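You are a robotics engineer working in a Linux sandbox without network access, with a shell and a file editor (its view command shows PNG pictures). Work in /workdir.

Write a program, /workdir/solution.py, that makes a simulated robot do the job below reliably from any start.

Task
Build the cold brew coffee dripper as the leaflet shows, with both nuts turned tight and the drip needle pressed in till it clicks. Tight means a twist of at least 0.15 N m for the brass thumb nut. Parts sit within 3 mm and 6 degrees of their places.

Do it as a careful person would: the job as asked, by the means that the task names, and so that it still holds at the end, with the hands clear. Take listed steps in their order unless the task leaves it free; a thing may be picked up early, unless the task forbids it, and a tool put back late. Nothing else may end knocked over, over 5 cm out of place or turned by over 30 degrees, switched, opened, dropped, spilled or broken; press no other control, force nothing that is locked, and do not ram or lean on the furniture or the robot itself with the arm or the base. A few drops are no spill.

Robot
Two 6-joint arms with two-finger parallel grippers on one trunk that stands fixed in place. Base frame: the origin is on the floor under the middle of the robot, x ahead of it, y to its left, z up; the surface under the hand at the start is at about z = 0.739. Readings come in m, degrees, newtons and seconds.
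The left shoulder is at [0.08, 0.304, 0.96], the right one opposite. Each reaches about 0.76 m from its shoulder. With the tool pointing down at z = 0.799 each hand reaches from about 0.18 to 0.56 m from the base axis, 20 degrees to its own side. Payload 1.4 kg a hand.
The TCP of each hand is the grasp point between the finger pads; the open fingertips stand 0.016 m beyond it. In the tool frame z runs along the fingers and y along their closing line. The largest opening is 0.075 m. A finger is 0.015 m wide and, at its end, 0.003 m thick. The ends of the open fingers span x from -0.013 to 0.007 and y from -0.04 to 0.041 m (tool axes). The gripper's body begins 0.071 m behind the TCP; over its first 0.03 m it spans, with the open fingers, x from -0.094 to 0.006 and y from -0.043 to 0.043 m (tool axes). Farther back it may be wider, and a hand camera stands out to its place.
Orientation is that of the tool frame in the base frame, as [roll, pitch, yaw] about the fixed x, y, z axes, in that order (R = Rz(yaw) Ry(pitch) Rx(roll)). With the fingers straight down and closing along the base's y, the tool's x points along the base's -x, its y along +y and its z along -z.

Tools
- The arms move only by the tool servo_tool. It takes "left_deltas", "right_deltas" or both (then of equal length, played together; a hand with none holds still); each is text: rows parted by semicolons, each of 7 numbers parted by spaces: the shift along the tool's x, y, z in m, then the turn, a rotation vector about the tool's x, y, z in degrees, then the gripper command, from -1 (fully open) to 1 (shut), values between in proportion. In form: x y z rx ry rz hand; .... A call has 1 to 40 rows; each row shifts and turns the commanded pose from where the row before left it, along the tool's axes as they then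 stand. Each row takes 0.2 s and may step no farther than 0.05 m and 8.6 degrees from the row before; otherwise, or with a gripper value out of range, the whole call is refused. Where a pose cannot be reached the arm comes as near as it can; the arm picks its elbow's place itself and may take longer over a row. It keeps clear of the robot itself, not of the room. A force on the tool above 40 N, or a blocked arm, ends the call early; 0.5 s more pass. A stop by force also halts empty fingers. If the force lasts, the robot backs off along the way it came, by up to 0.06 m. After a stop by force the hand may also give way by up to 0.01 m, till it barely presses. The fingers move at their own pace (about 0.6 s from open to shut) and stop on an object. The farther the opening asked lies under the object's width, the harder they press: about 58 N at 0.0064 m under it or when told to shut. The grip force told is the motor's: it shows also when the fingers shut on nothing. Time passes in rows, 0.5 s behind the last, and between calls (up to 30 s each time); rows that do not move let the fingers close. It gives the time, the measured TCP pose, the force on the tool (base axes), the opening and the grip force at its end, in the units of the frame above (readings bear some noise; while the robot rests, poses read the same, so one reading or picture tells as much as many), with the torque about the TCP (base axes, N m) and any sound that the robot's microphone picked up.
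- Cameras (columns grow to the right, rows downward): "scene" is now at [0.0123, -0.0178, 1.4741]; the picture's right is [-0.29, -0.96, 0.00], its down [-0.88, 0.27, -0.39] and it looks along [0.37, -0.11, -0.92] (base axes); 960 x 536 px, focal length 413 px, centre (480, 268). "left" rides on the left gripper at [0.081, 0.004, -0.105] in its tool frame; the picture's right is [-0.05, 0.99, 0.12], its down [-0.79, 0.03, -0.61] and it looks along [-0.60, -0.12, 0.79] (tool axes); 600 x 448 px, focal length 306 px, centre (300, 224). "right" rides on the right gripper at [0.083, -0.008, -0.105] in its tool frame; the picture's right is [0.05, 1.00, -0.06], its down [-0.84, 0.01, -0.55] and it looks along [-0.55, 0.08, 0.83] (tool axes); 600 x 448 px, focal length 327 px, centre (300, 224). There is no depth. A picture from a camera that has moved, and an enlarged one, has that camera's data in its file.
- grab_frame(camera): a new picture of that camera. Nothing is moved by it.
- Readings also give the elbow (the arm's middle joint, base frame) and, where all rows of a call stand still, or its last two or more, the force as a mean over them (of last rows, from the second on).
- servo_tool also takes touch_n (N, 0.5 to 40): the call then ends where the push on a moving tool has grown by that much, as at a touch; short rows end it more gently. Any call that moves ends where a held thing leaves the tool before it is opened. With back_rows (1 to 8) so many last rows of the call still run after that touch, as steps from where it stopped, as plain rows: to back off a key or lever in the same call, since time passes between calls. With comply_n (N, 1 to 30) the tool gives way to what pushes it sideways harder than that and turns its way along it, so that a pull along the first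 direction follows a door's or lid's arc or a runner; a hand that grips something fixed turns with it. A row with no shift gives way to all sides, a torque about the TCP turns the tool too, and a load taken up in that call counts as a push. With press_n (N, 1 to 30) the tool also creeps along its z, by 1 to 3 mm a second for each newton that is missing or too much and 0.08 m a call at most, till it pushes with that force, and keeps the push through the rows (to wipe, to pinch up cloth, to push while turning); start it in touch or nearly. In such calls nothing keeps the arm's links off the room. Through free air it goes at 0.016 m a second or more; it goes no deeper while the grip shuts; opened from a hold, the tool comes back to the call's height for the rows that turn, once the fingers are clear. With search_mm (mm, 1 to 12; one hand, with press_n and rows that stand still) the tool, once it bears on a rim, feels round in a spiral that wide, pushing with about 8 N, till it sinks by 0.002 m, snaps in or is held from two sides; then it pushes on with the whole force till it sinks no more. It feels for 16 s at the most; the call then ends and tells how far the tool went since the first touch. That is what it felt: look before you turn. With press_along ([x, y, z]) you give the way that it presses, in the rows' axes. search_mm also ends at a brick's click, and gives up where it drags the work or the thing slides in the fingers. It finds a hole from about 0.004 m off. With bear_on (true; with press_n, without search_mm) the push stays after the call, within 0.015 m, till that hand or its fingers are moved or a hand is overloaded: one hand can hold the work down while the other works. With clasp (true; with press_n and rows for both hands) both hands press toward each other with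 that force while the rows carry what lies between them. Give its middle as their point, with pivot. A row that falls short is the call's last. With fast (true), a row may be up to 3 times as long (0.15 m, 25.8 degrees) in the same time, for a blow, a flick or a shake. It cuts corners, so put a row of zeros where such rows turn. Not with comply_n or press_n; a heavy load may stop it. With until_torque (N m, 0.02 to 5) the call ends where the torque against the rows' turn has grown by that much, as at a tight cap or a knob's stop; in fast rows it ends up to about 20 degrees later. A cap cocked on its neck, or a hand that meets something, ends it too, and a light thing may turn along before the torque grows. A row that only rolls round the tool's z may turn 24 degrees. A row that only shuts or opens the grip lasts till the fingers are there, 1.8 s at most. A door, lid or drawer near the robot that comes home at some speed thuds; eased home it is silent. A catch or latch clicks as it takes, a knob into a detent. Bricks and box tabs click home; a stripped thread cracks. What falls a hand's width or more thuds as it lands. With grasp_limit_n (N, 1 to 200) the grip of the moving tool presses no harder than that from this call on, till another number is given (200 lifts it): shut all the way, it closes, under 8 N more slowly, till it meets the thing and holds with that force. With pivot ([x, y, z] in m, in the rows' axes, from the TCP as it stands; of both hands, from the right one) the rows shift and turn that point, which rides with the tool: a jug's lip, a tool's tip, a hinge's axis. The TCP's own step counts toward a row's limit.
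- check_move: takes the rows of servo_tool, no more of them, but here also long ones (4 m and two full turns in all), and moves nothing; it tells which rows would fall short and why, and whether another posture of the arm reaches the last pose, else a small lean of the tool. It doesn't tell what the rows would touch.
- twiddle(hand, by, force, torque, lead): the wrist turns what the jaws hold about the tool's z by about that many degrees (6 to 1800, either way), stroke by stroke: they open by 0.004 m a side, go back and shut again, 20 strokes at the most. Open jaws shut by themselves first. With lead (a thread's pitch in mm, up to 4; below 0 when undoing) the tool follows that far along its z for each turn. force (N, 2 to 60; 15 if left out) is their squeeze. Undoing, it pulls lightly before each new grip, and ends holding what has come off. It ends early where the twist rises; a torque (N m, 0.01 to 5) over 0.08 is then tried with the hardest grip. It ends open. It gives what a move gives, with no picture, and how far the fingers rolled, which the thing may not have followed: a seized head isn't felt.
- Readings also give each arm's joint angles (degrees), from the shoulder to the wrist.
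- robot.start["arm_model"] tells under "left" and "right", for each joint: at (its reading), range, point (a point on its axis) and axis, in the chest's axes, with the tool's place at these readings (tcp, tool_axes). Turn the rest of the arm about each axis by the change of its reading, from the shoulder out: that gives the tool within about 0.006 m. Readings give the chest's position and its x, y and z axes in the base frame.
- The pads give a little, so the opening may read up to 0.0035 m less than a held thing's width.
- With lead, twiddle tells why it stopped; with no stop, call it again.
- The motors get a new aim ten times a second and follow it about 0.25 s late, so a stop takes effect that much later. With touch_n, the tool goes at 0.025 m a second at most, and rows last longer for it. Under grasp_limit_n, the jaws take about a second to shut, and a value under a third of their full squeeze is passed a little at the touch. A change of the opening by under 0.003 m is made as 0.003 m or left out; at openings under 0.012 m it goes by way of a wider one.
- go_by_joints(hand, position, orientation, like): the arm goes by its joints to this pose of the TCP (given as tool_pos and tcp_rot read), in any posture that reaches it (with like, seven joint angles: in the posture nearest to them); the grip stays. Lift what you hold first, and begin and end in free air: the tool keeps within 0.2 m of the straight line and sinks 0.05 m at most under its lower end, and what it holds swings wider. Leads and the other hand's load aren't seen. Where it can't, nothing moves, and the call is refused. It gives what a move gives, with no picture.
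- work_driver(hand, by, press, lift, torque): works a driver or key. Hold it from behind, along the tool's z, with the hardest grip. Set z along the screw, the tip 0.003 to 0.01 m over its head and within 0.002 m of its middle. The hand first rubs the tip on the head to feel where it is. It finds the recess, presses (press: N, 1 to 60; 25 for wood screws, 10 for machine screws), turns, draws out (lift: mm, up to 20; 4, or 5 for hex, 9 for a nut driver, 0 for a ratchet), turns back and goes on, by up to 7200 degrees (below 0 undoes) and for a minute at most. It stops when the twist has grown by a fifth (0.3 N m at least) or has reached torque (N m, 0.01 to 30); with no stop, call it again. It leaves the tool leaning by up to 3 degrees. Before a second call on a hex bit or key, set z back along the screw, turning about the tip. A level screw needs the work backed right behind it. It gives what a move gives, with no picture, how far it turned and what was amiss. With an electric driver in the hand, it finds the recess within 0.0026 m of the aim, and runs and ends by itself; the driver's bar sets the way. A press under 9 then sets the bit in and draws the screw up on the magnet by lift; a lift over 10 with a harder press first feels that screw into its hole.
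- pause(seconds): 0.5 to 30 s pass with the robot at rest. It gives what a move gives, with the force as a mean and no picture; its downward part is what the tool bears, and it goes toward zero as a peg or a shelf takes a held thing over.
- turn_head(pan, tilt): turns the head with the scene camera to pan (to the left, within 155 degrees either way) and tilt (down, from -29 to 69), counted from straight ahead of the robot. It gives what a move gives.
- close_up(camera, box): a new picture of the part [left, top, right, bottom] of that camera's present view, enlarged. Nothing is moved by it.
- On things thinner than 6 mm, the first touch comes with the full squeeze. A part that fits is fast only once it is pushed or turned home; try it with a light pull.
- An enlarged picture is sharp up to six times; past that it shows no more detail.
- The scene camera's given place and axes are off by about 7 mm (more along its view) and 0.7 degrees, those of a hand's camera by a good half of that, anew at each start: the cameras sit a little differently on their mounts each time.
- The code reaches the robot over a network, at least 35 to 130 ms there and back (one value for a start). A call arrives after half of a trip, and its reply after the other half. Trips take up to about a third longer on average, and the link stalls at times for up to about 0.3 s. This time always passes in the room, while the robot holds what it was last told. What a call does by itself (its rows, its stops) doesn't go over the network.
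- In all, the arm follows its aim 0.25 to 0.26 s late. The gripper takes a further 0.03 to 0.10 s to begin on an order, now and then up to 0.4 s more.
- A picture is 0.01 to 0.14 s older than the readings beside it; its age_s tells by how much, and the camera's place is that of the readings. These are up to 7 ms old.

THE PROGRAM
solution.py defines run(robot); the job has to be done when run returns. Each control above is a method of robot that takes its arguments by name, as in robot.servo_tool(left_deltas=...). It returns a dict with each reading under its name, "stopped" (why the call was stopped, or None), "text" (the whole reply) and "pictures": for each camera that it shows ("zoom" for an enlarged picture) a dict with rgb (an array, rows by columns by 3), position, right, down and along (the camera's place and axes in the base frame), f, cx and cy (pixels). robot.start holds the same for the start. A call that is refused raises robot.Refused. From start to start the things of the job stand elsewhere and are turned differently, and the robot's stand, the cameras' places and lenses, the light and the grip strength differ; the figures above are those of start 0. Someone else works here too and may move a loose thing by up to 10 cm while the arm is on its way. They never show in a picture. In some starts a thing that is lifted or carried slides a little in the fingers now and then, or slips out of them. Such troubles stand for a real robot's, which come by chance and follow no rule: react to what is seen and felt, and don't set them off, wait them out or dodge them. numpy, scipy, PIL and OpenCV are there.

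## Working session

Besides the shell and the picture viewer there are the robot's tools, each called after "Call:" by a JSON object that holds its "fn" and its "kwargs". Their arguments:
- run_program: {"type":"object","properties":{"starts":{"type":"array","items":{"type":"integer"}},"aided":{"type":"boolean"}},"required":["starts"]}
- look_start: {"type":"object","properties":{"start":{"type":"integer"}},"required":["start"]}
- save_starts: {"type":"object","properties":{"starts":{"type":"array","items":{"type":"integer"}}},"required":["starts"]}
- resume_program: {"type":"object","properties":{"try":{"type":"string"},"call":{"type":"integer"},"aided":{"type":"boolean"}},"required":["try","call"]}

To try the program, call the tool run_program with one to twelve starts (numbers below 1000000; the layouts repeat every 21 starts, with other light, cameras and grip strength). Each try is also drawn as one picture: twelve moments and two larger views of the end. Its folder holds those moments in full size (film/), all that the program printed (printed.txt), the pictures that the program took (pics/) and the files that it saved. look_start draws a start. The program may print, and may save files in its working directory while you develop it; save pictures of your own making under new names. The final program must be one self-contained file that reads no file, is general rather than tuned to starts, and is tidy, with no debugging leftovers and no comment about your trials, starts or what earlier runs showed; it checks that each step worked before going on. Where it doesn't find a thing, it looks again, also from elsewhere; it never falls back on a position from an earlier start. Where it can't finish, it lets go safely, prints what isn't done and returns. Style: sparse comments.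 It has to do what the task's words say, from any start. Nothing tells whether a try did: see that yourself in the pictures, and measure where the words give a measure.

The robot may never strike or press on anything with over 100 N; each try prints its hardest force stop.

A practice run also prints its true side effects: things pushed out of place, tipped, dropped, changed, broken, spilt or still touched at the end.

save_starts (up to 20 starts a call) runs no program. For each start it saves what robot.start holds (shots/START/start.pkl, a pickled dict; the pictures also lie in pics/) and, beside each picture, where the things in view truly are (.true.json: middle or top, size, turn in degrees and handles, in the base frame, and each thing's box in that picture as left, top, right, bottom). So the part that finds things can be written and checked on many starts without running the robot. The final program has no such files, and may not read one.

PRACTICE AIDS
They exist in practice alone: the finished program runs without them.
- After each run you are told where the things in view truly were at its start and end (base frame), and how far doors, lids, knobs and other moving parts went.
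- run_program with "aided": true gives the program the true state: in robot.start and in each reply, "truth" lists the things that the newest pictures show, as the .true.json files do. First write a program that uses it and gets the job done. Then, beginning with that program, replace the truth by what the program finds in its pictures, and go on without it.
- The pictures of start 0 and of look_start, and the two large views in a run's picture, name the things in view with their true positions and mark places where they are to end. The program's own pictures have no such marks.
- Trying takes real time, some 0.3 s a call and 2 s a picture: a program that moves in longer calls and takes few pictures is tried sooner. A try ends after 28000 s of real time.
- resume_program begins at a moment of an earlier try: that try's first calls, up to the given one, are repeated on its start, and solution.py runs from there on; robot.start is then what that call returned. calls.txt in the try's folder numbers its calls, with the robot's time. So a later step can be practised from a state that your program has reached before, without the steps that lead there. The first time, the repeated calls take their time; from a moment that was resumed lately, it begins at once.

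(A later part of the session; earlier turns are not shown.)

View /workdir/runs/003_start0/pics/003_zoom.png

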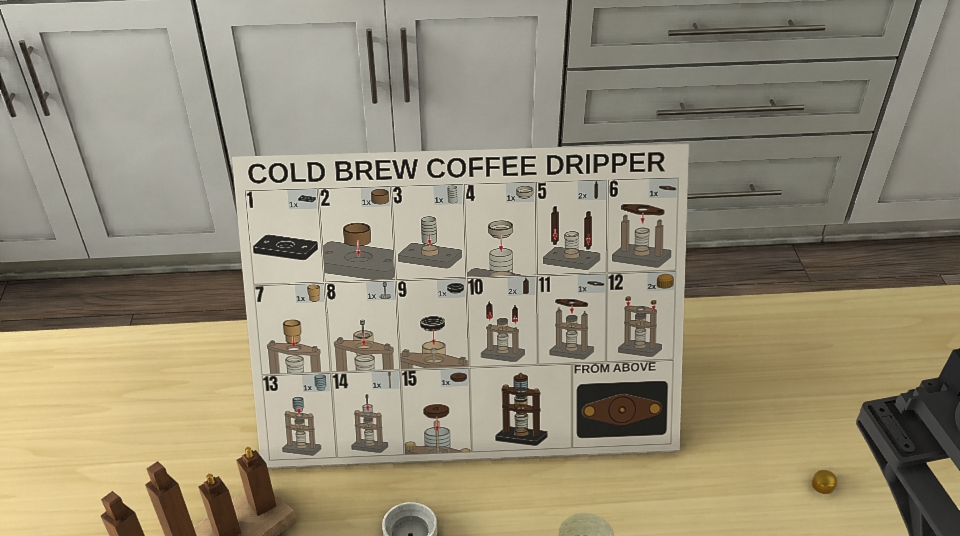

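View /workdir/runs/003_start0/pics/004_zoom.png

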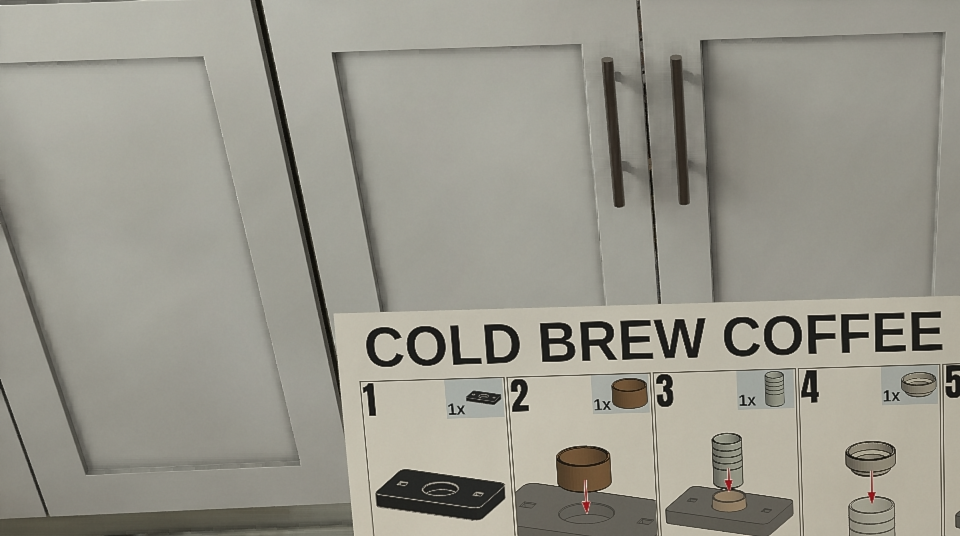

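View /workdir/runs/003_start0/pics/005_zoom.png

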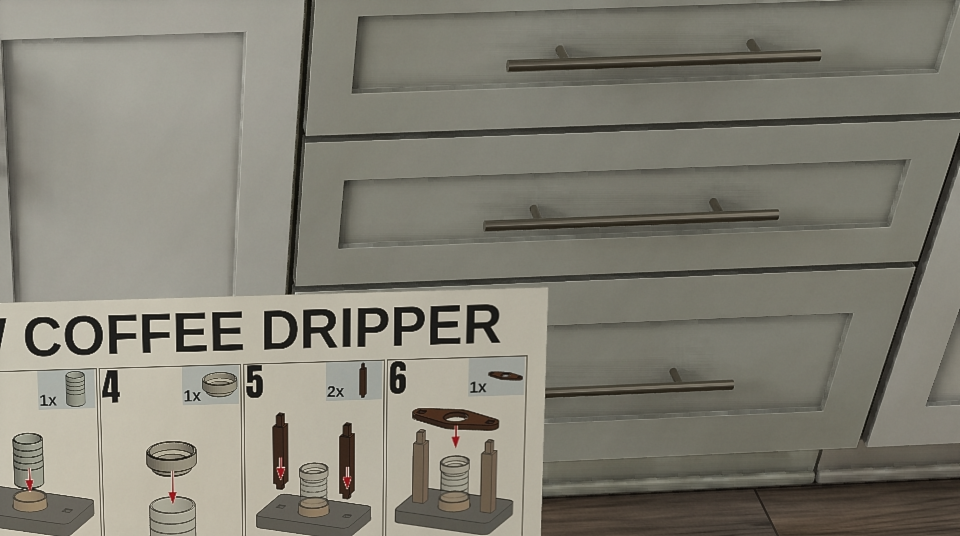

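View /workdir/runs/003_start0/film.png

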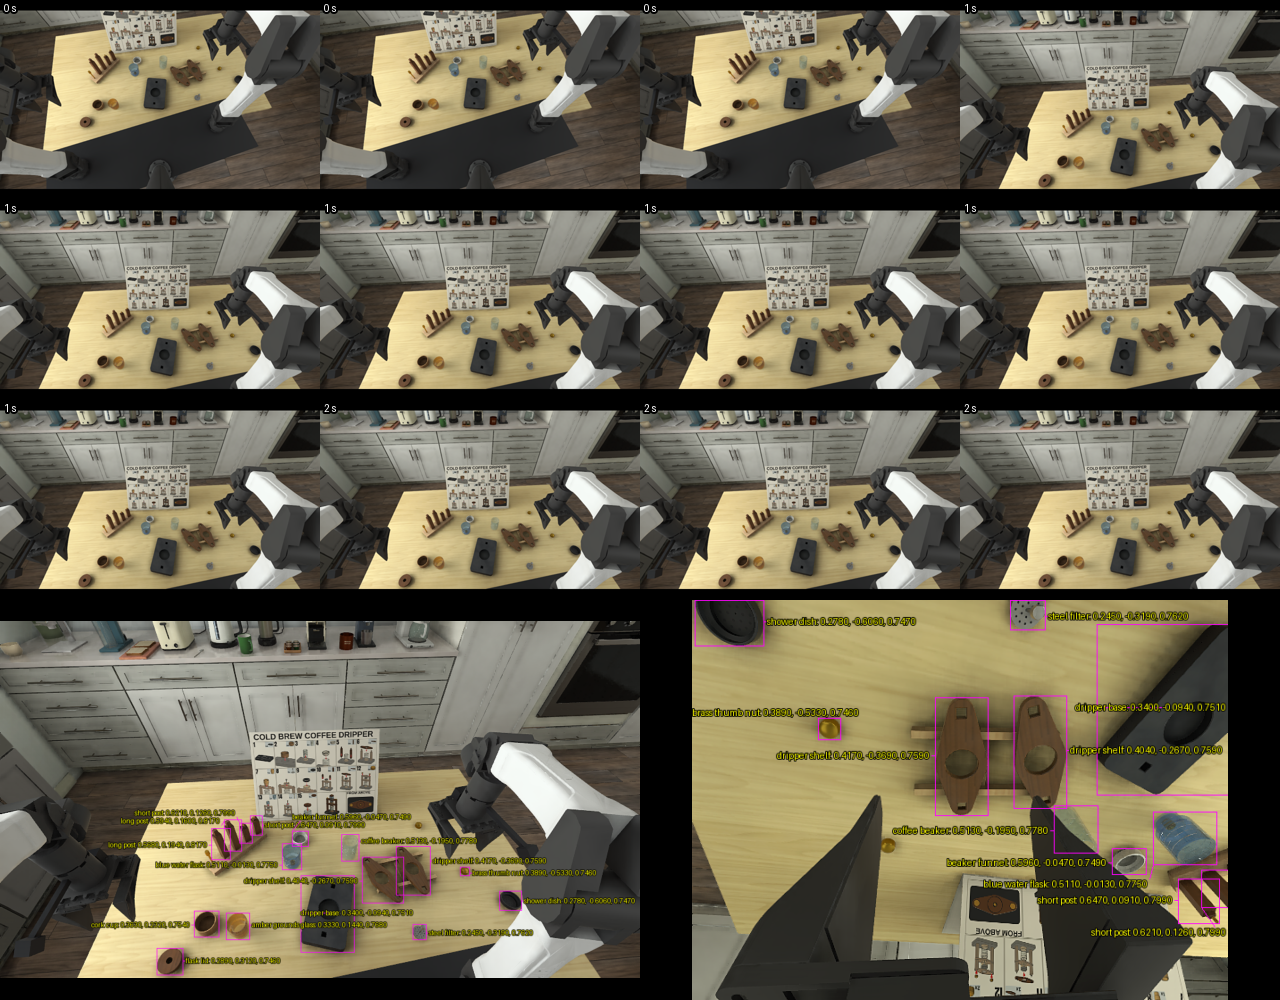

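```bash
cd /workdir; cat > solution.py <<'EOF'
import numpy as np
def proj(p, X):
    d = np.array(X) - p['position']
    z = d @ p['along']
    return p['cx'] + p['f']*(d@p['right'])/z, p['cy'] + p['f']*(d@p['down'])/z
def run(robot):
    r = robot.turn_head(pan=-10, tilt=45)
    r = robot.grab_frame(camera='scene')
    p = r['pictures']['scene']
    for u,v in ((430,215),(520,215),(430,265),(520,265)):
        robot.close_up(camera='scene', box=[u-60,v-34,u+60,v+34])
    robot.turn_head(pan=-10, tilt=62)
    r = robot.grab_frame(camera='scene')
    p = r['pictures']['scene']
    for X in ([.59,.16,.81],[.34,-.094,.75],[.41,-.32,.76],[.35,.2,.76],[.55,-.08,.77],[.245,-.319,.76],[.45,-.5,.746],[.29,.31,.75]):
        u,v = proj(p,X)
        robot.close_up(camera='scene', box=[u-80,v-45,u+80,v+45])
EOF
python3 - <<'EOF'
import json,glob
for s in range(0,24):
    T={}
    for f in glob.glob(f'/workdir/shots/{s}/pics/*.true.json'):
        for t in json.load(open(f))['things']:
            T[(t['name'],tuple(t.get('centre',[])))]=t
    print(s)
    if s in (0,1,2,21,22):
      for k in sorted(T):
        t=T[k]; t.pop('box')
        print('   ',list(t.values()))
    else:
      for k in sorted(T):
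        t=T[k]; t.pop('box')
        if 'base' in k[0] or 'needle' in k[0] or 'rack' in k[0]: print('   ',list(t.values()))
EOF
```

```text
0
    ['amber grounds glass', [0.333, 0.144, 0.768], [0.05, 0.05, 0.059], -126.0, 0, [0.739, 0.798]]
    ['beaker funnel', [0.596, -0.047, 0.749], [0.052, 0.052, 0.022], 152.0, 0, [0.739, 0.76]]
    ['blue water flask', [0.511, -0.013, 0.775], [0.056, 0.056, 0.072], -23.0, 0, [0.739, 0.811]]Traceback (most recent call last):
  File "<stdin>", line 10, in <module>
KeyError: 'box'
```

Call:
{"fn": "run_program", "kwargs": {"starts": [0], "aided": true}}

```text
start 0: the program ran to its end; ended at 4 s after 16 calls; force stops 0; side effects: none; picture: runs/004_start0/film.png
truly, at the start (base frame, m): dripper base middle [0.34, -0.094, 0.751], turned 158.0 degrees; long post middle [0.594, 0.16, 0.817], turned 37.0 degrees; short post middle [0.621, 0.126, 0.799], turned -153.0 degrees; long post middle [0.568, 0.194, 0.817], turned 132.0 degrees; short post middle [0.647, 0.091, 0.799], turned -153.0 degrees; dripper shelf middle [0.404, -0.267, 0.759], turned 22.0 degrees; dripper shelf middle [0.417, -0.369, 0.759], turned 7.0 degrees; cork cup middle [0.363, 0.232, 0.754], turned 92.0 degrees; coffee beaker middle [0.513, -0.195, 0.778], turned -154.0 degrees; beaker funnel middle [0.596, -0.047, 0.749], turned 152.0 degrees; amber grounds glass middle [0.333, 0.144, 0.768], turned -126.0 degrees; steel filter middle [0.245, -0.319, 0.762], turned -57.0 degrees; shower dish middle [0.278, -0.606, 0.747], turned -30.0 degrees; blue water flask middle [0.511, -0.013, 0.775], turned -23.0 degrees; flask lid middle [0.289, 0.312, 0.746], turned 169.0 degrees; brass thumb nut middle [0.389, -0.533, 0.746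], turned 91.0 degrees
truly, at the end (base frame, m): dripper base middle [0.34, -0.094, 0.751], turned 158.0 degrees; long post middle [0.594, 0.16, 0.817], turned 37.0 degrees; short post middle [0.621, 0.126, 0.799], turned -153.0 degrees; long post middle [0.568, 0.194, 0.817], turned 132.0 degrees; short post middle [0.647, 0.091, 0.799], turned -153.0 degrees; dripper shelf middle [0.404, -0.267, 0.759], turned 22.0 degrees; dripper shelf middle [0.417, -0.369, 0.759], turned 7.0 degrees; cork cup middle [0.363, 0.232, 0.754], turned 92.0 degrees; coffee beaker middle [0.513, -0.195, 0.778], turned -154.0 degrees; beaker funnel middle [0.596, -0.047, 0.749], turned 152.0 degrees; amber grounds glass middle [0.333, 0.144, 0.768], turned -126.0 degrees; steel filter middle [0.245, -0.319, 0.762], turned -57.0 degrees; shower dish middle [0.278, -0.606, 0.747], turned -30.0 degrees; blue water flask middle [0.511, -0.013, 0.775], turned -23.0 degrees; flask lid middle [0.289, 0.312, 0.746], turned 169.0 degrees; brass thumb nut middle [0.389, -0.533, 0.746], turned 91.0 degrees
```

```bash
cd /workdir; mkdir -p tools; cat > tools/mont.py <<'EOF'
import sys
from PIL import Image, ImageDraw
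def mont(files, out, cols=2, scale=1.0, label=True):
    ims=[Image.open(f).convert('RGB') if isinstance(f,str) else Image.fromarray(f) for f in files]
    w=int(max(i.width for i in ims)*scale); h=int(max(i.height for i in ims)*scale)
    rows=(len(ims)+cols-1)//cols
    W=Image.new('RGB',(w*cols,h*rows))
    for k,i in enumerate(ims):
        if scale!=1: i=i.resize((int(i.width*scale),int(i.height*scale)),Image.LANCZOS)
        W.paste(i,((k%cols)*w,(k//cols)*h))
        if label and isinstance(files[k],str): ImageDraw.Draw(W).text(((k%cols)*w+3,(k//cols)*h+3),'/'.join(files[k].replace('/pics','').split('/')[-2:]),fill=(255,0,0))
    W.save(out)
if __name__=='__main__':
    mont(sys.argv[4:], sys.argv[1], int(sys.argv[2]), float(sys.argv[3]))
EOF
python3 tools/mont.py pics/a.png 2 1 runs/004_start0/pics/00[3-6]_zoom.png
python3 tools/mont.py pics/b.png 2 1 runs/004_start0/pics/009_zoom.png runs/004_start0/pics/01[0-2]_zoom.png
python3 tools/mont.py pics/c.png 2 1  runs/004_start0/pics/01[3-6]_zoom.png
python3 - <<'EOF'
import json,glob
for s in range(0,24):
    T={}
    for f in glob.glob(f'/workdir/shots/{s}/pics/*.true.json'):
        for t in json.load(open(f))['things']:
            t.pop('box',None)
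            T[(t['name'],tuple(t.get('centre',[])))]=t
    if s in (1,2,21):
      print(s)
      for k in sorted(T):
        t=T[k]
        print('   ',list(t.values()))
    else:
      for k in sorted(T):
        t=T[k]
        if 'base' in k[0] or 'needle' in k[0] or 'rack' in k[0]: print(s,'   ',list(t.values()))
EOF
```

```text
0     ['dripper base', [0.34, -0.094, 0.751], [0.187, 0.116, 0.024], 158.0, 0, [0.739, 0.763]]
1
    ['amber grounds glass', [0.495, -0.337, 0.773], [0.058, 0.058, 0.068], -175.0, 0, [0.739, 0.807]]
    ['beaker funnel', [0.712, 0.317, 0.751], [0.06, 0.06, 0.025], 13.0, 0, [0.739, 0.764]]
    ['blue water flask', [0.687, 0.524, 0.78], [0.065, 0.065, 0.083], 147.0, 0, [0.739, 0.822]]
    ['brass thumb nut', [0.668, -0.08, 0.747], [0.027, 0.026, 0.017], -7.0, 0, [0.739, 0.756]]
    ['coffee beaker', [0.305, 0.465, 0.785], [0.056, 0.056, 0.092], -115.0, 0, [0.739, 0.83]]
    ['cork cup', [0.269, 0.161, 0.756], [0.065, 0.065, 0.035], -71.0, 0, [0.739, 0.773]]
    ['dripper base', [0.463, 0.078, 0.753], [0.216, 0.134, 0.028], 164.0, 0, [0.739, 0.767]]
    ['dripper shelf', [0.505, -0.082, 0.76], [0.191, 0.077, 0.011], -150.0, 0, [0.755, 0.765]]
    ['dripper shelf', [0.519, -0.203, 0.76], [0.191, 0.077, 0.011], 10.0, 0, [0.755, 0.765]]
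    ['flask lid', [0.367, -0.221, 0.747], [0.065, 0.065, 0.017], 78.0, 0, [0.739, 0.756]]
    ['long post', [0.581, 0.392, 0.829], [0.024, 0.024, 0.167], 108.0, 0, [0.745, 0.912]]
    ['long post', [0.596, 0.345, 0.829], [0.024, 0.024, 0.167], -78.0, 0, [0.745, 0.912]]
    ['short post', [0.612, 0.298, 0.808], [0.024, 0.024, 0.097], 109.0, 0, [0.759, 0.856]]
    ['short post', [0.628, 0.251, 0.808], [0.024, 0.024, 0.097], 115.0, 0, [0.759, 0.856]]
    ['shower dish', [0.468, 0.352, 0.748], [0.06, 0.06, 0.019], 116.0, 0, [0.739, 0.758]]
    ['steel filter', [0.454, 0.473, 0.766], [0.039, 0.039, 0.054], 118.0, 0, [0.739, 0.793]]
2
    ['amber grounds glass', [0.333, 0.206, 0.776], [0.055, 0.055, 0.064], -107.0, 0, [0.744, 0.808]]
    ['beaker funnel', [0.558, -0.421, 0.755], [0.057, 0.057, 0.023], -98.0, 0, [0.744, 0.767]]
    ['blue water flask', [0.516, -0.147, 0.783], [0.061, 0.061, 0.079], -97.0, 0, [0.744, 0.822]]
    ['brass thumb nut', [0.407, -0.47, 0.752], [0.026, 0.024, 0.017], -122.0, 0, [0.744, 0.76]]
    ['coffee beaker', [0.438, 0.294, 0.787], [0.053, 0.053, 0.087], 84.0, 0, [0.744, 0.83]]
    ['cork cup', [0.558, -0.26, 0.76], [0.061, 0.061, 0.033], -155.0, 0, [0.744, 0.776]]
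    ['dripper base', [0.36, 0.052, 0.757], [0.204, 0.127, 0.027], -87.0, 0, [0.744, 0.77]]
    ['dripper shelf', [0.358, -0.154, 0.766], [0.181, 0.073, 0.01], -166.0, 0, [0.761, 0.771]]
    ['dripper shelf', [0.379, -0.271, 0.766], [0.181, 0.073, 0.01], -161.0, 0, [0.761, 0.771]]
    ['flask lid', [0.327, 0.409, 0.752], [0.061, 0.061, 0.016], -162.0, 0, [0.744, 0.76]]
    ['long post', [0.601, 0.265, 0.829], [0.022, 0.022, 0.158], -90.0, 0, [0.75, 0.908]]
    ['long post', [0.605, 0.218, 0.829], [0.022, 0.022, 0.158], 86.0, 0, [0.75, 0.908]]
    ['short post', [0.608, 0.171, 0.809], [0.022, 0.022, 0.092], -4.0, 0, [0.763, 0.855]]
    ['short post', [0.612, 0.124, 0.809], [0.022, 0.022, 0.092], 6.0, 0, [0.763, 0.855]]
    ['shower dish', [0.537, 0.046, 0.753], [0.057, 0.057, 0.018], 113.0, 0, [0.744, 0.762]]
    ['steel filter', [0.551, 0.413, 0.769], [0.037, 0.037, 0.051], -80.0, 0, [0.744, 0.795]]
3     ['dripper base', [0.414, 0.225, 0.752], [0.187, 0.116, 0.024], -99.0, 0, [0.74, 0.764]]
4     ['dripper base', [0.427, -0.089, 0.761], [0.191, 0.119, 0.025], -152.0, 0, [0.749, 0.773]]
5     ['dripper base', [0.447, -0.061, 0.755], [0.187, 0.116, 0.024], -99.0, 0, [0.743, 0.768]]
6     ['dripper base', [0.502, 0.082, 0.761], [0.211, 0.131, 0.027], 18.0, 0, [0.747, 0.775]]
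7     ['dripper base', [0.503, 0.043, 0.753], [0.192, 0.119, 0.025], 120.0, 0, [0.741, 0.766]]
8     ['drip needle', [0.568, 0.521, 0.802], [0.014, 0.014, 0.107], -180.0, 3, [0.748, 0.856]]
8     ['dripper base', [0.345, 0.289, 0.757], [0.214, 0.133, 0.028], 2.0, 0, [0.743, 0.771]]
9     ['dripper base', [0.489, 0.151, 0.761], [0.212, 0.131, 0.028], 175.0, 0, [0.747, 0.775]]
10     ['dripper base', [0.499, 0.187, 0.762], [0.186, 0.116, 0.024], -100.0, 0, [0.75, 0.774]]
11     ['dripper base', [0.347, -0.034, 0.748], [0.205, 0.127, 0.027], -42.0, 0, [0.735, 0.761]]
12     ['dripper base', [0.305, 0.124, 0.751], [0.203, 0.126, 0.026], -169.0, 0, [0.738, 0.764]]
13     ['dripper base', [0.343, 0.011, 0.754], [0.191, 0.119, 0.025], -166.0, 0, [0.742, 0.767]]
14     ['dripper base', [0.251, 0.052, 0.75], [0.205, 0.127, 0.027], 41.0, 0, [0.737, 0.763]]
15     ['dripper base', [0.307, 0.097, 0.759], [0.199, 0.123, 0.026], -180.0, 0, [0.746, 0.772]]
16     ['dripper base', [0.405, -0.024, 0.748], [0.204, 0.126, 0.026], 155.0, 0, [0.735, 0.761]]
17     ['dripper base', [0.481, 0.106, 0.757], [0.211, 0.131, 0.027], -176.0, 0, [0.743, 0.771]]
18     ['dripper base', [0.533, 0.1, 0.755], [0.187, 0.116, 0.024], -7.0, 0, [0.742, 0.767]]
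19     ['dripper base', [0.438, 0.12, 0.761], [0.186, 0.116, 0.024], -100.0, 0, [0.749, 0.773]]
20     ['dripper base', [0.556, 0.071, 0.749], [0.191, 0.118, 0.025], 104.0, 0, [0.736, 0.761]]
21
    ['amber grounds glass', [0.333, 0.144, 0.768], [0.05, 0.05, 0.059], -126.0, 0, [0.739, 0.798]]
    ['beaker funnel', [0.596, -0.047, 0.749], [0.052, 0.052, 0.022], 152.0, 0, [0.739, 0.76]]
    ['blue water flask', [0.511, -0.013, 0.775], [0.056, 0.056, 0.072], -23.0, 0, [0.739, 0.811]]
    ['brass thumb nut', [0.389, -0.533, 0.746], [0.023, 0.022, 0.015], 91.0, 0, [0.739, 0.754]]
    ['coffee beaker', [0.513, -0.195, 0.778], [0.049, 0.049, 0.079], -154.0, 0, [0.739, 0.818]]
    ['cork cup', [0.363, 0.232, 0.754], [0.056, 0.056, 0.03], 92.0, 0, [0.739, 0.769]]
    ['dripper base', [0.34, -0.094, 0.751], [0.187, 0.116, 0.024], 158.0, 0, [0.739, 0.763]]
    ['dripper shelf', [0.404, -0.267, 0.759], [0.166, 0.067, 0.009], 22.0, 0, [0.754, 0.763]]
    ['dripper shelf', [0.417, -0.369, 0.759], [0.166, 0.067, 0.009], 7.0, 0, [0.754, 0.763]]
    ['flask lid', [0.289, 0.312, 0.746], [0.056, 0.056, 0.015], 169.0, 0, [0.739, 0.754]]
    ['long post', [0.568, 0.194, 0.817], [0.021, 0.021, 0.145], 132.0, 0, [0.744, 0.889]]
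    ['long post', [0.594, 0.16, 0.817], [0.021, 0.021, 0.145], 37.0, 0, [0.744, 0.889]]
    ['short post', [0.621, 0.126, 0.799], [0.021, 0.021, 0.084], -153.0, 0, [0.756, 0.841]]
    ['short post', [0.647, 0.091, 0.799], [0.021, 0.021, 0.084], -153.0, 0, [0.756, 0.841]]
    ['shower dish', [0.278, -0.606, 0.747], [0.052, 0.052, 0.017], -30.0, 0, [0.739, 0.756]]
    ['steel filter', [0.245, -0.319, 0.762], [0.034, 0.034, 0.047], -57.0, 0, [0.739, 0.785]]
22     ['dripper base', [0.463, 0.078, 0.753], [0.216, 0.134, 0.028], 164.0, 0, [0.739, 0.767]]
23     ['dripper base', [0.36, 0.052, 0.757], [0.204, 0.127, 0.027], -87.0, 0, [0.744, 0.77]]
```

View /workdir/pics/a.png

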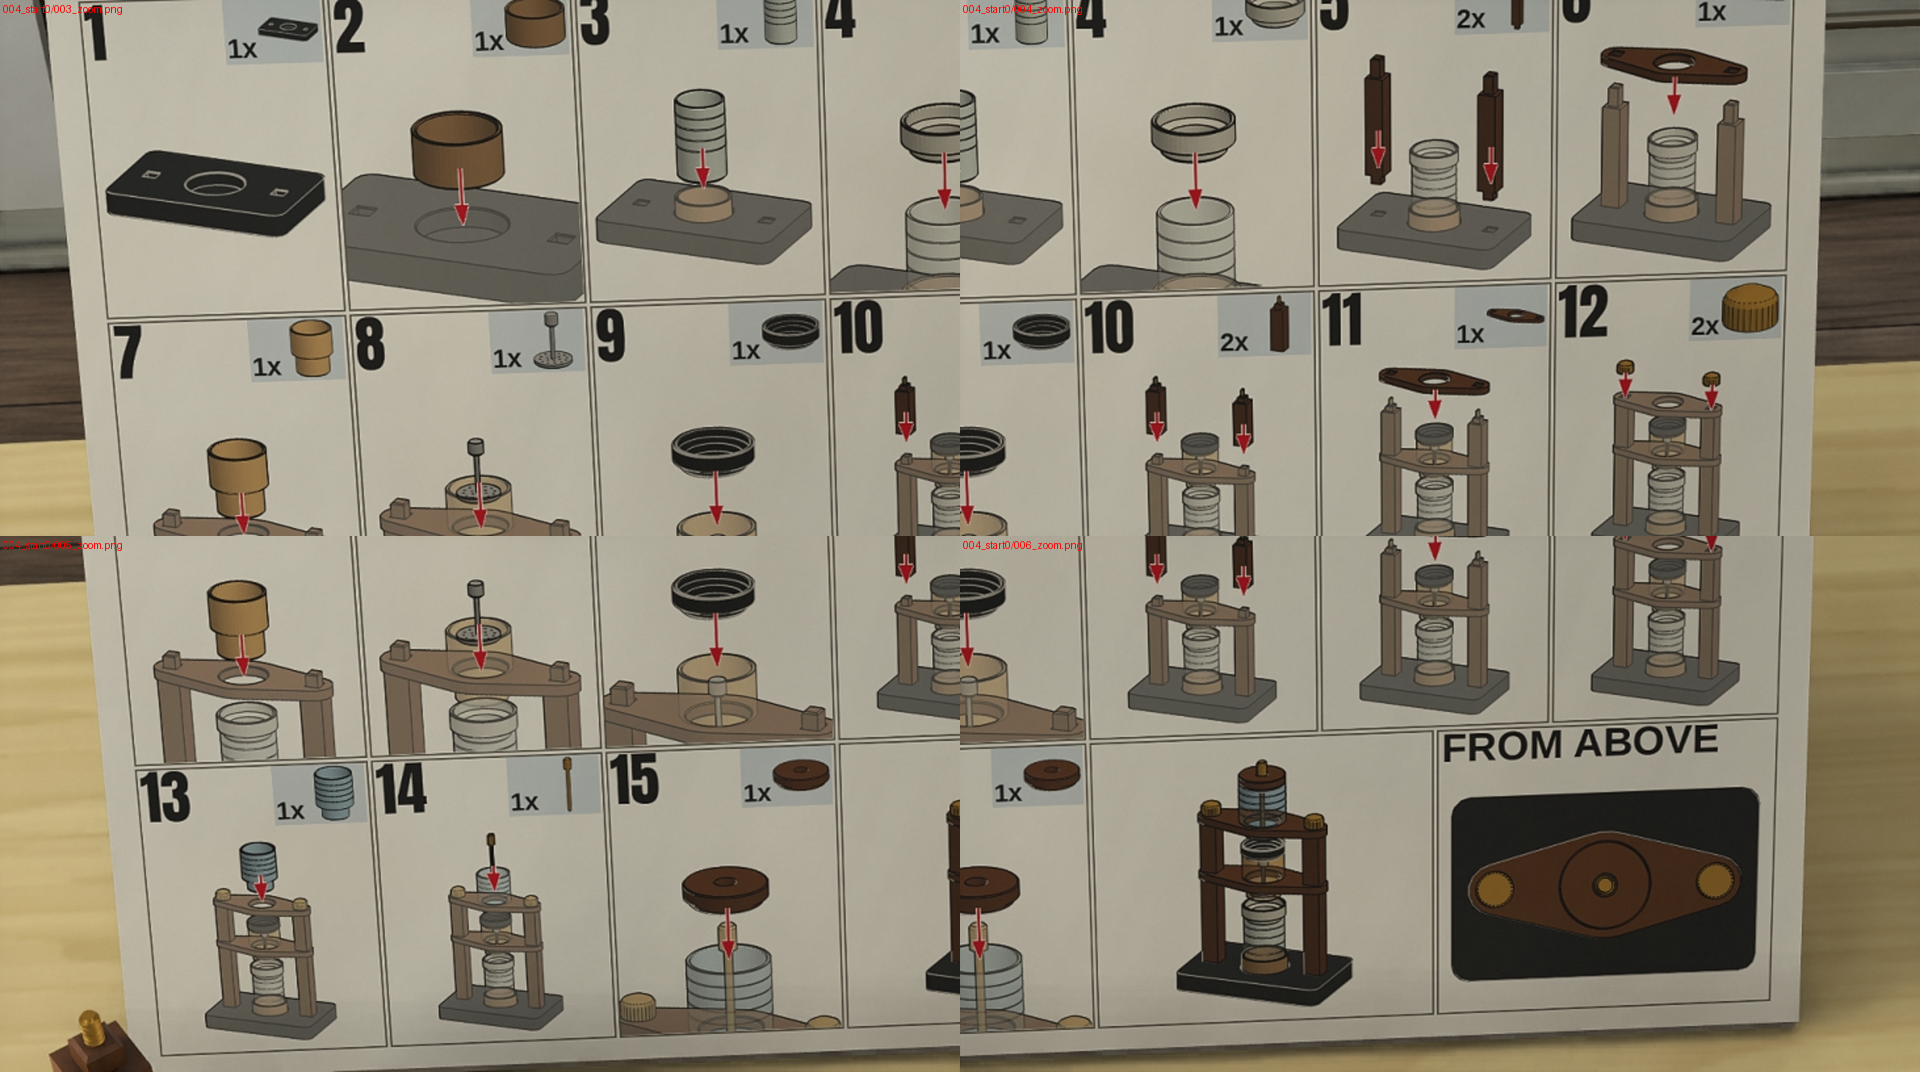

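View /workdir/pics/b.png

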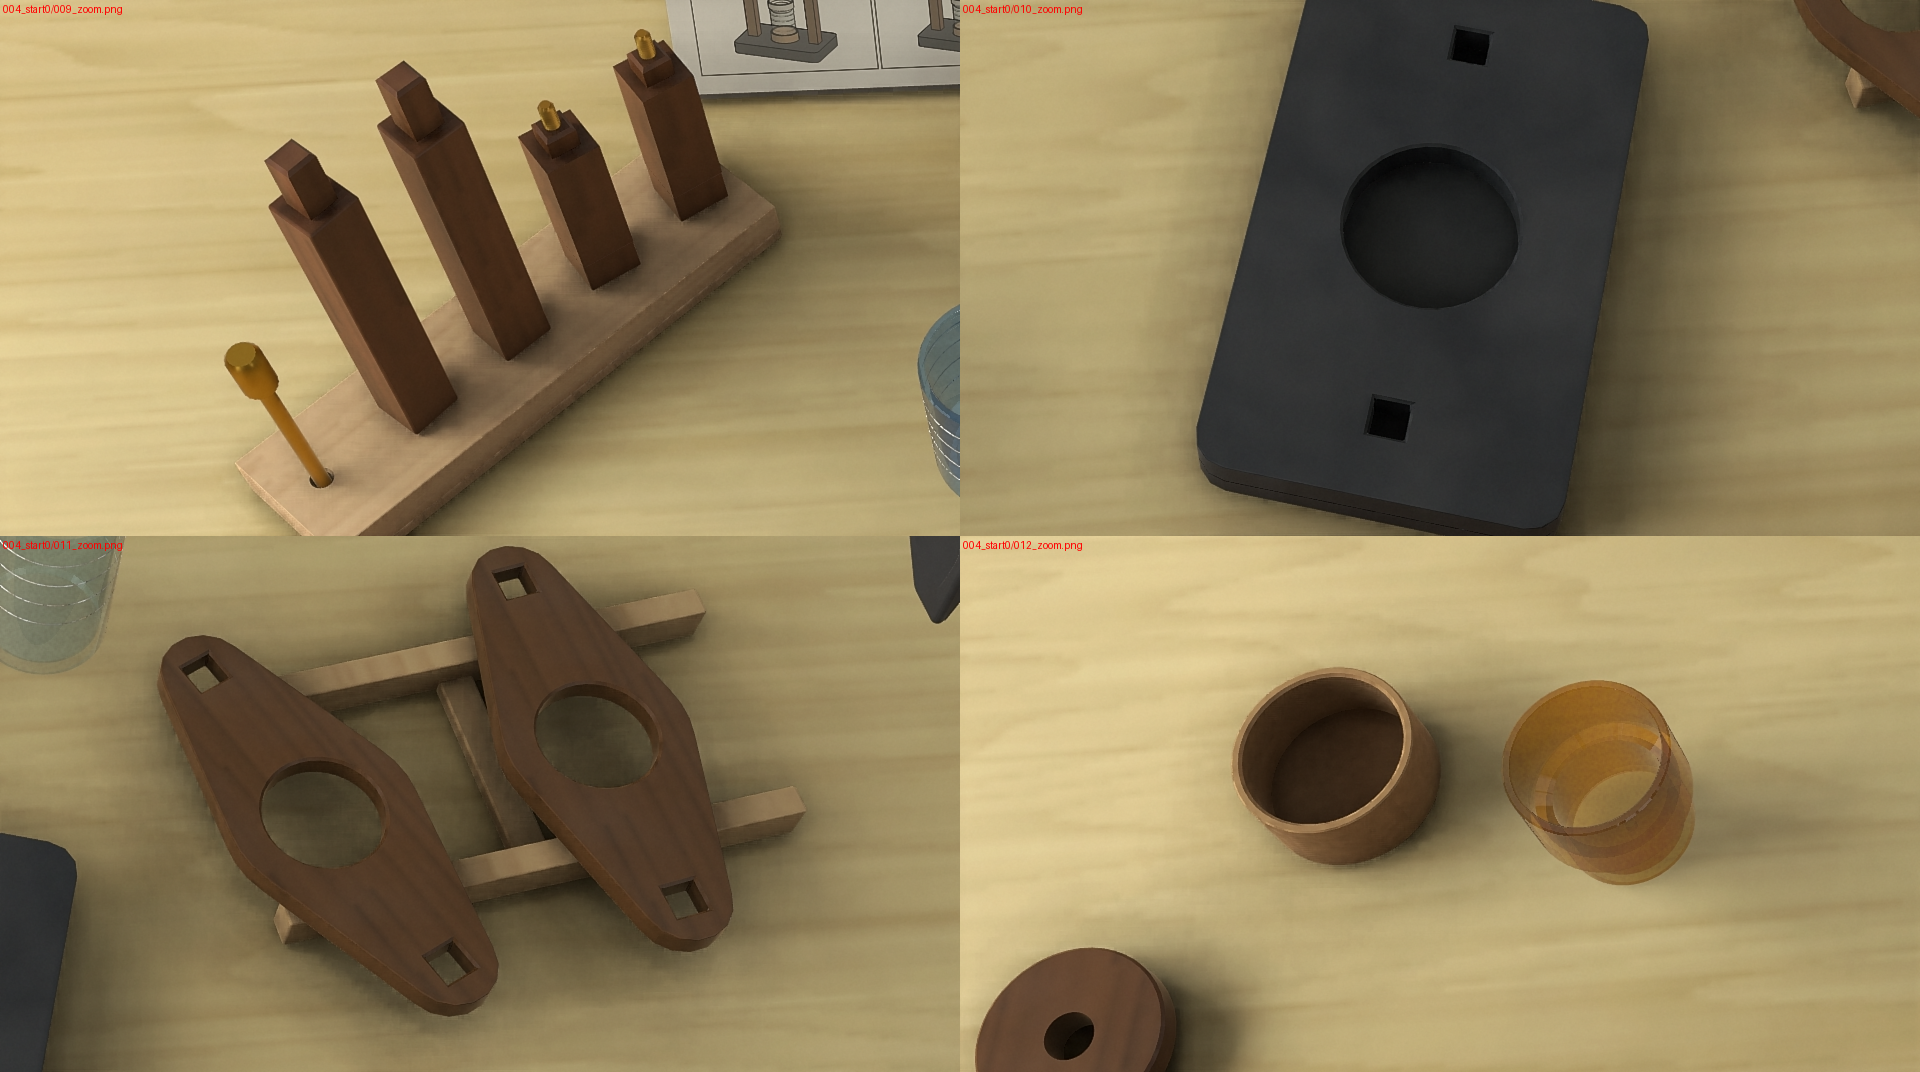

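View /workdir/pics/c.png

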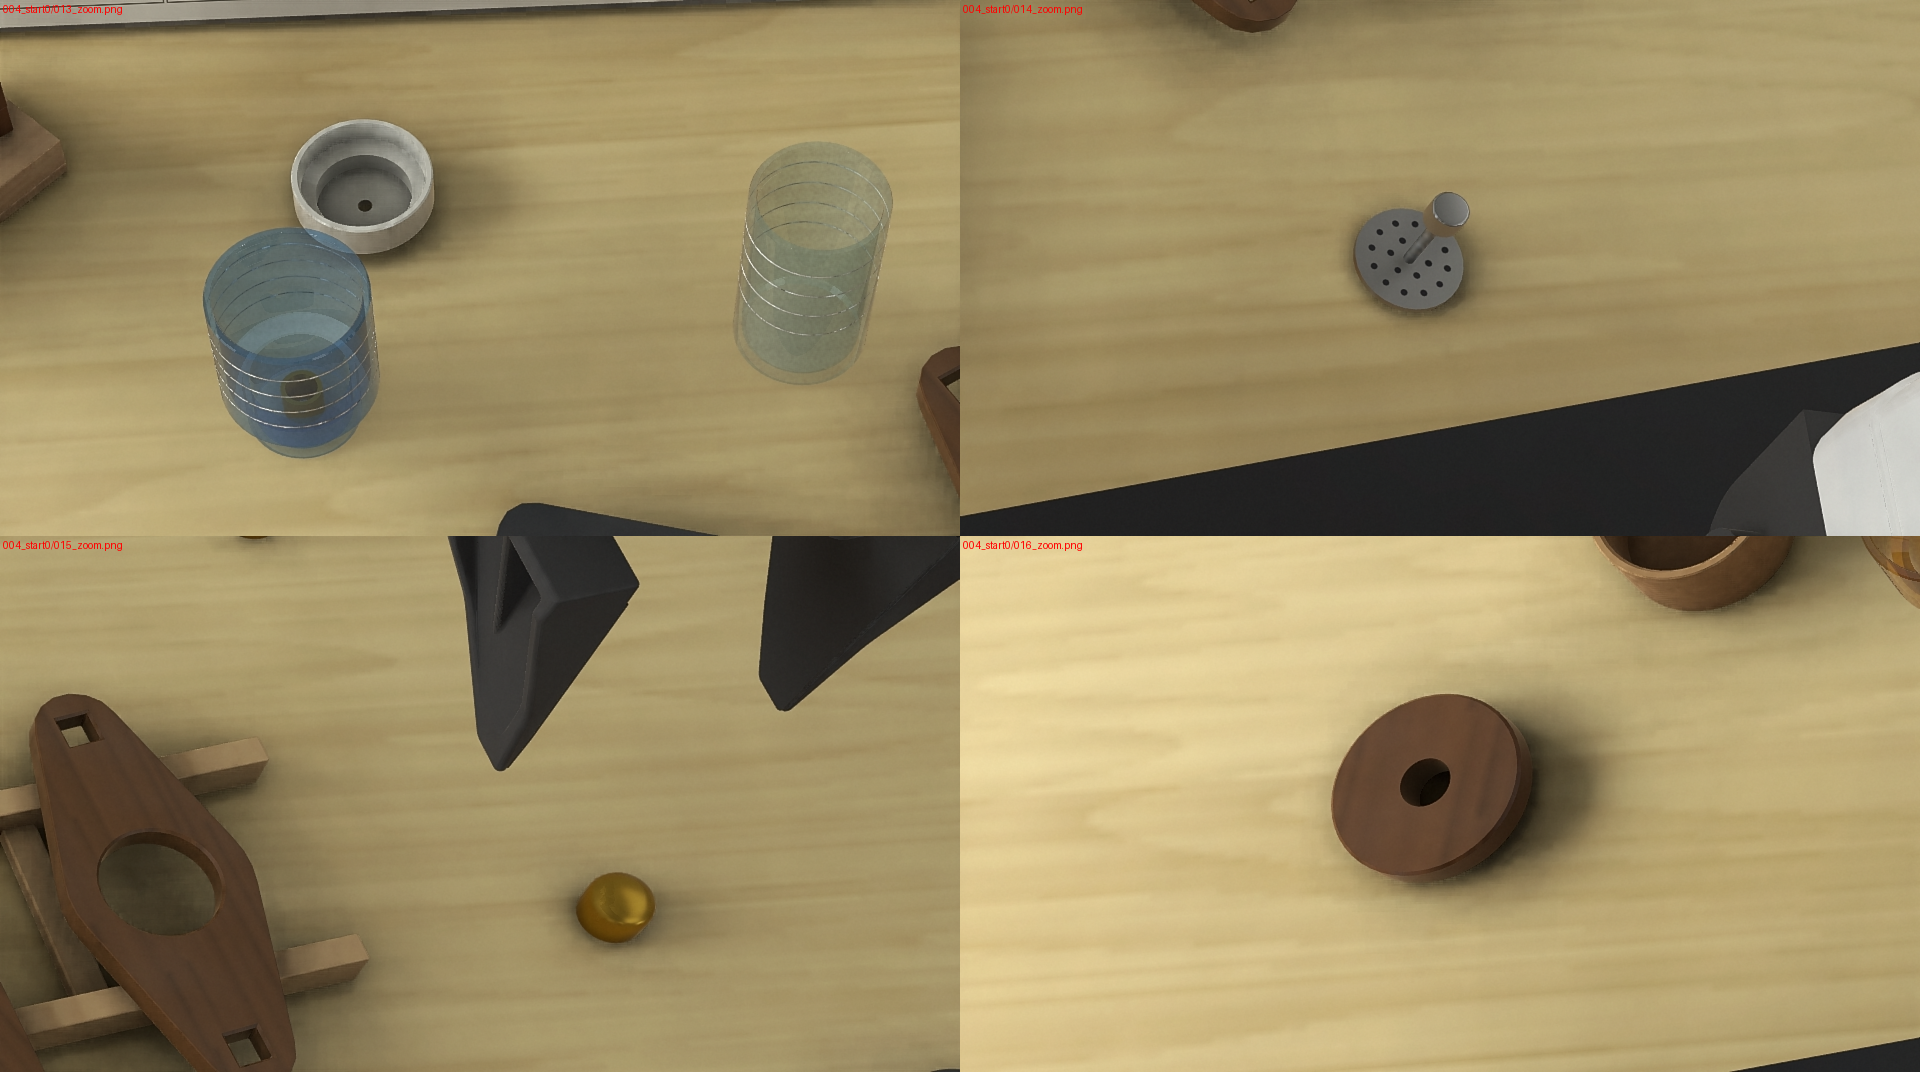

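```bash
cd /workdir; python3 tools/mont.py pics/a.png 3 0.66 $(for i in $(seq 6 20); do echo shots/$i/pics/000_scene.png; done)
```

```text
(no output)
```

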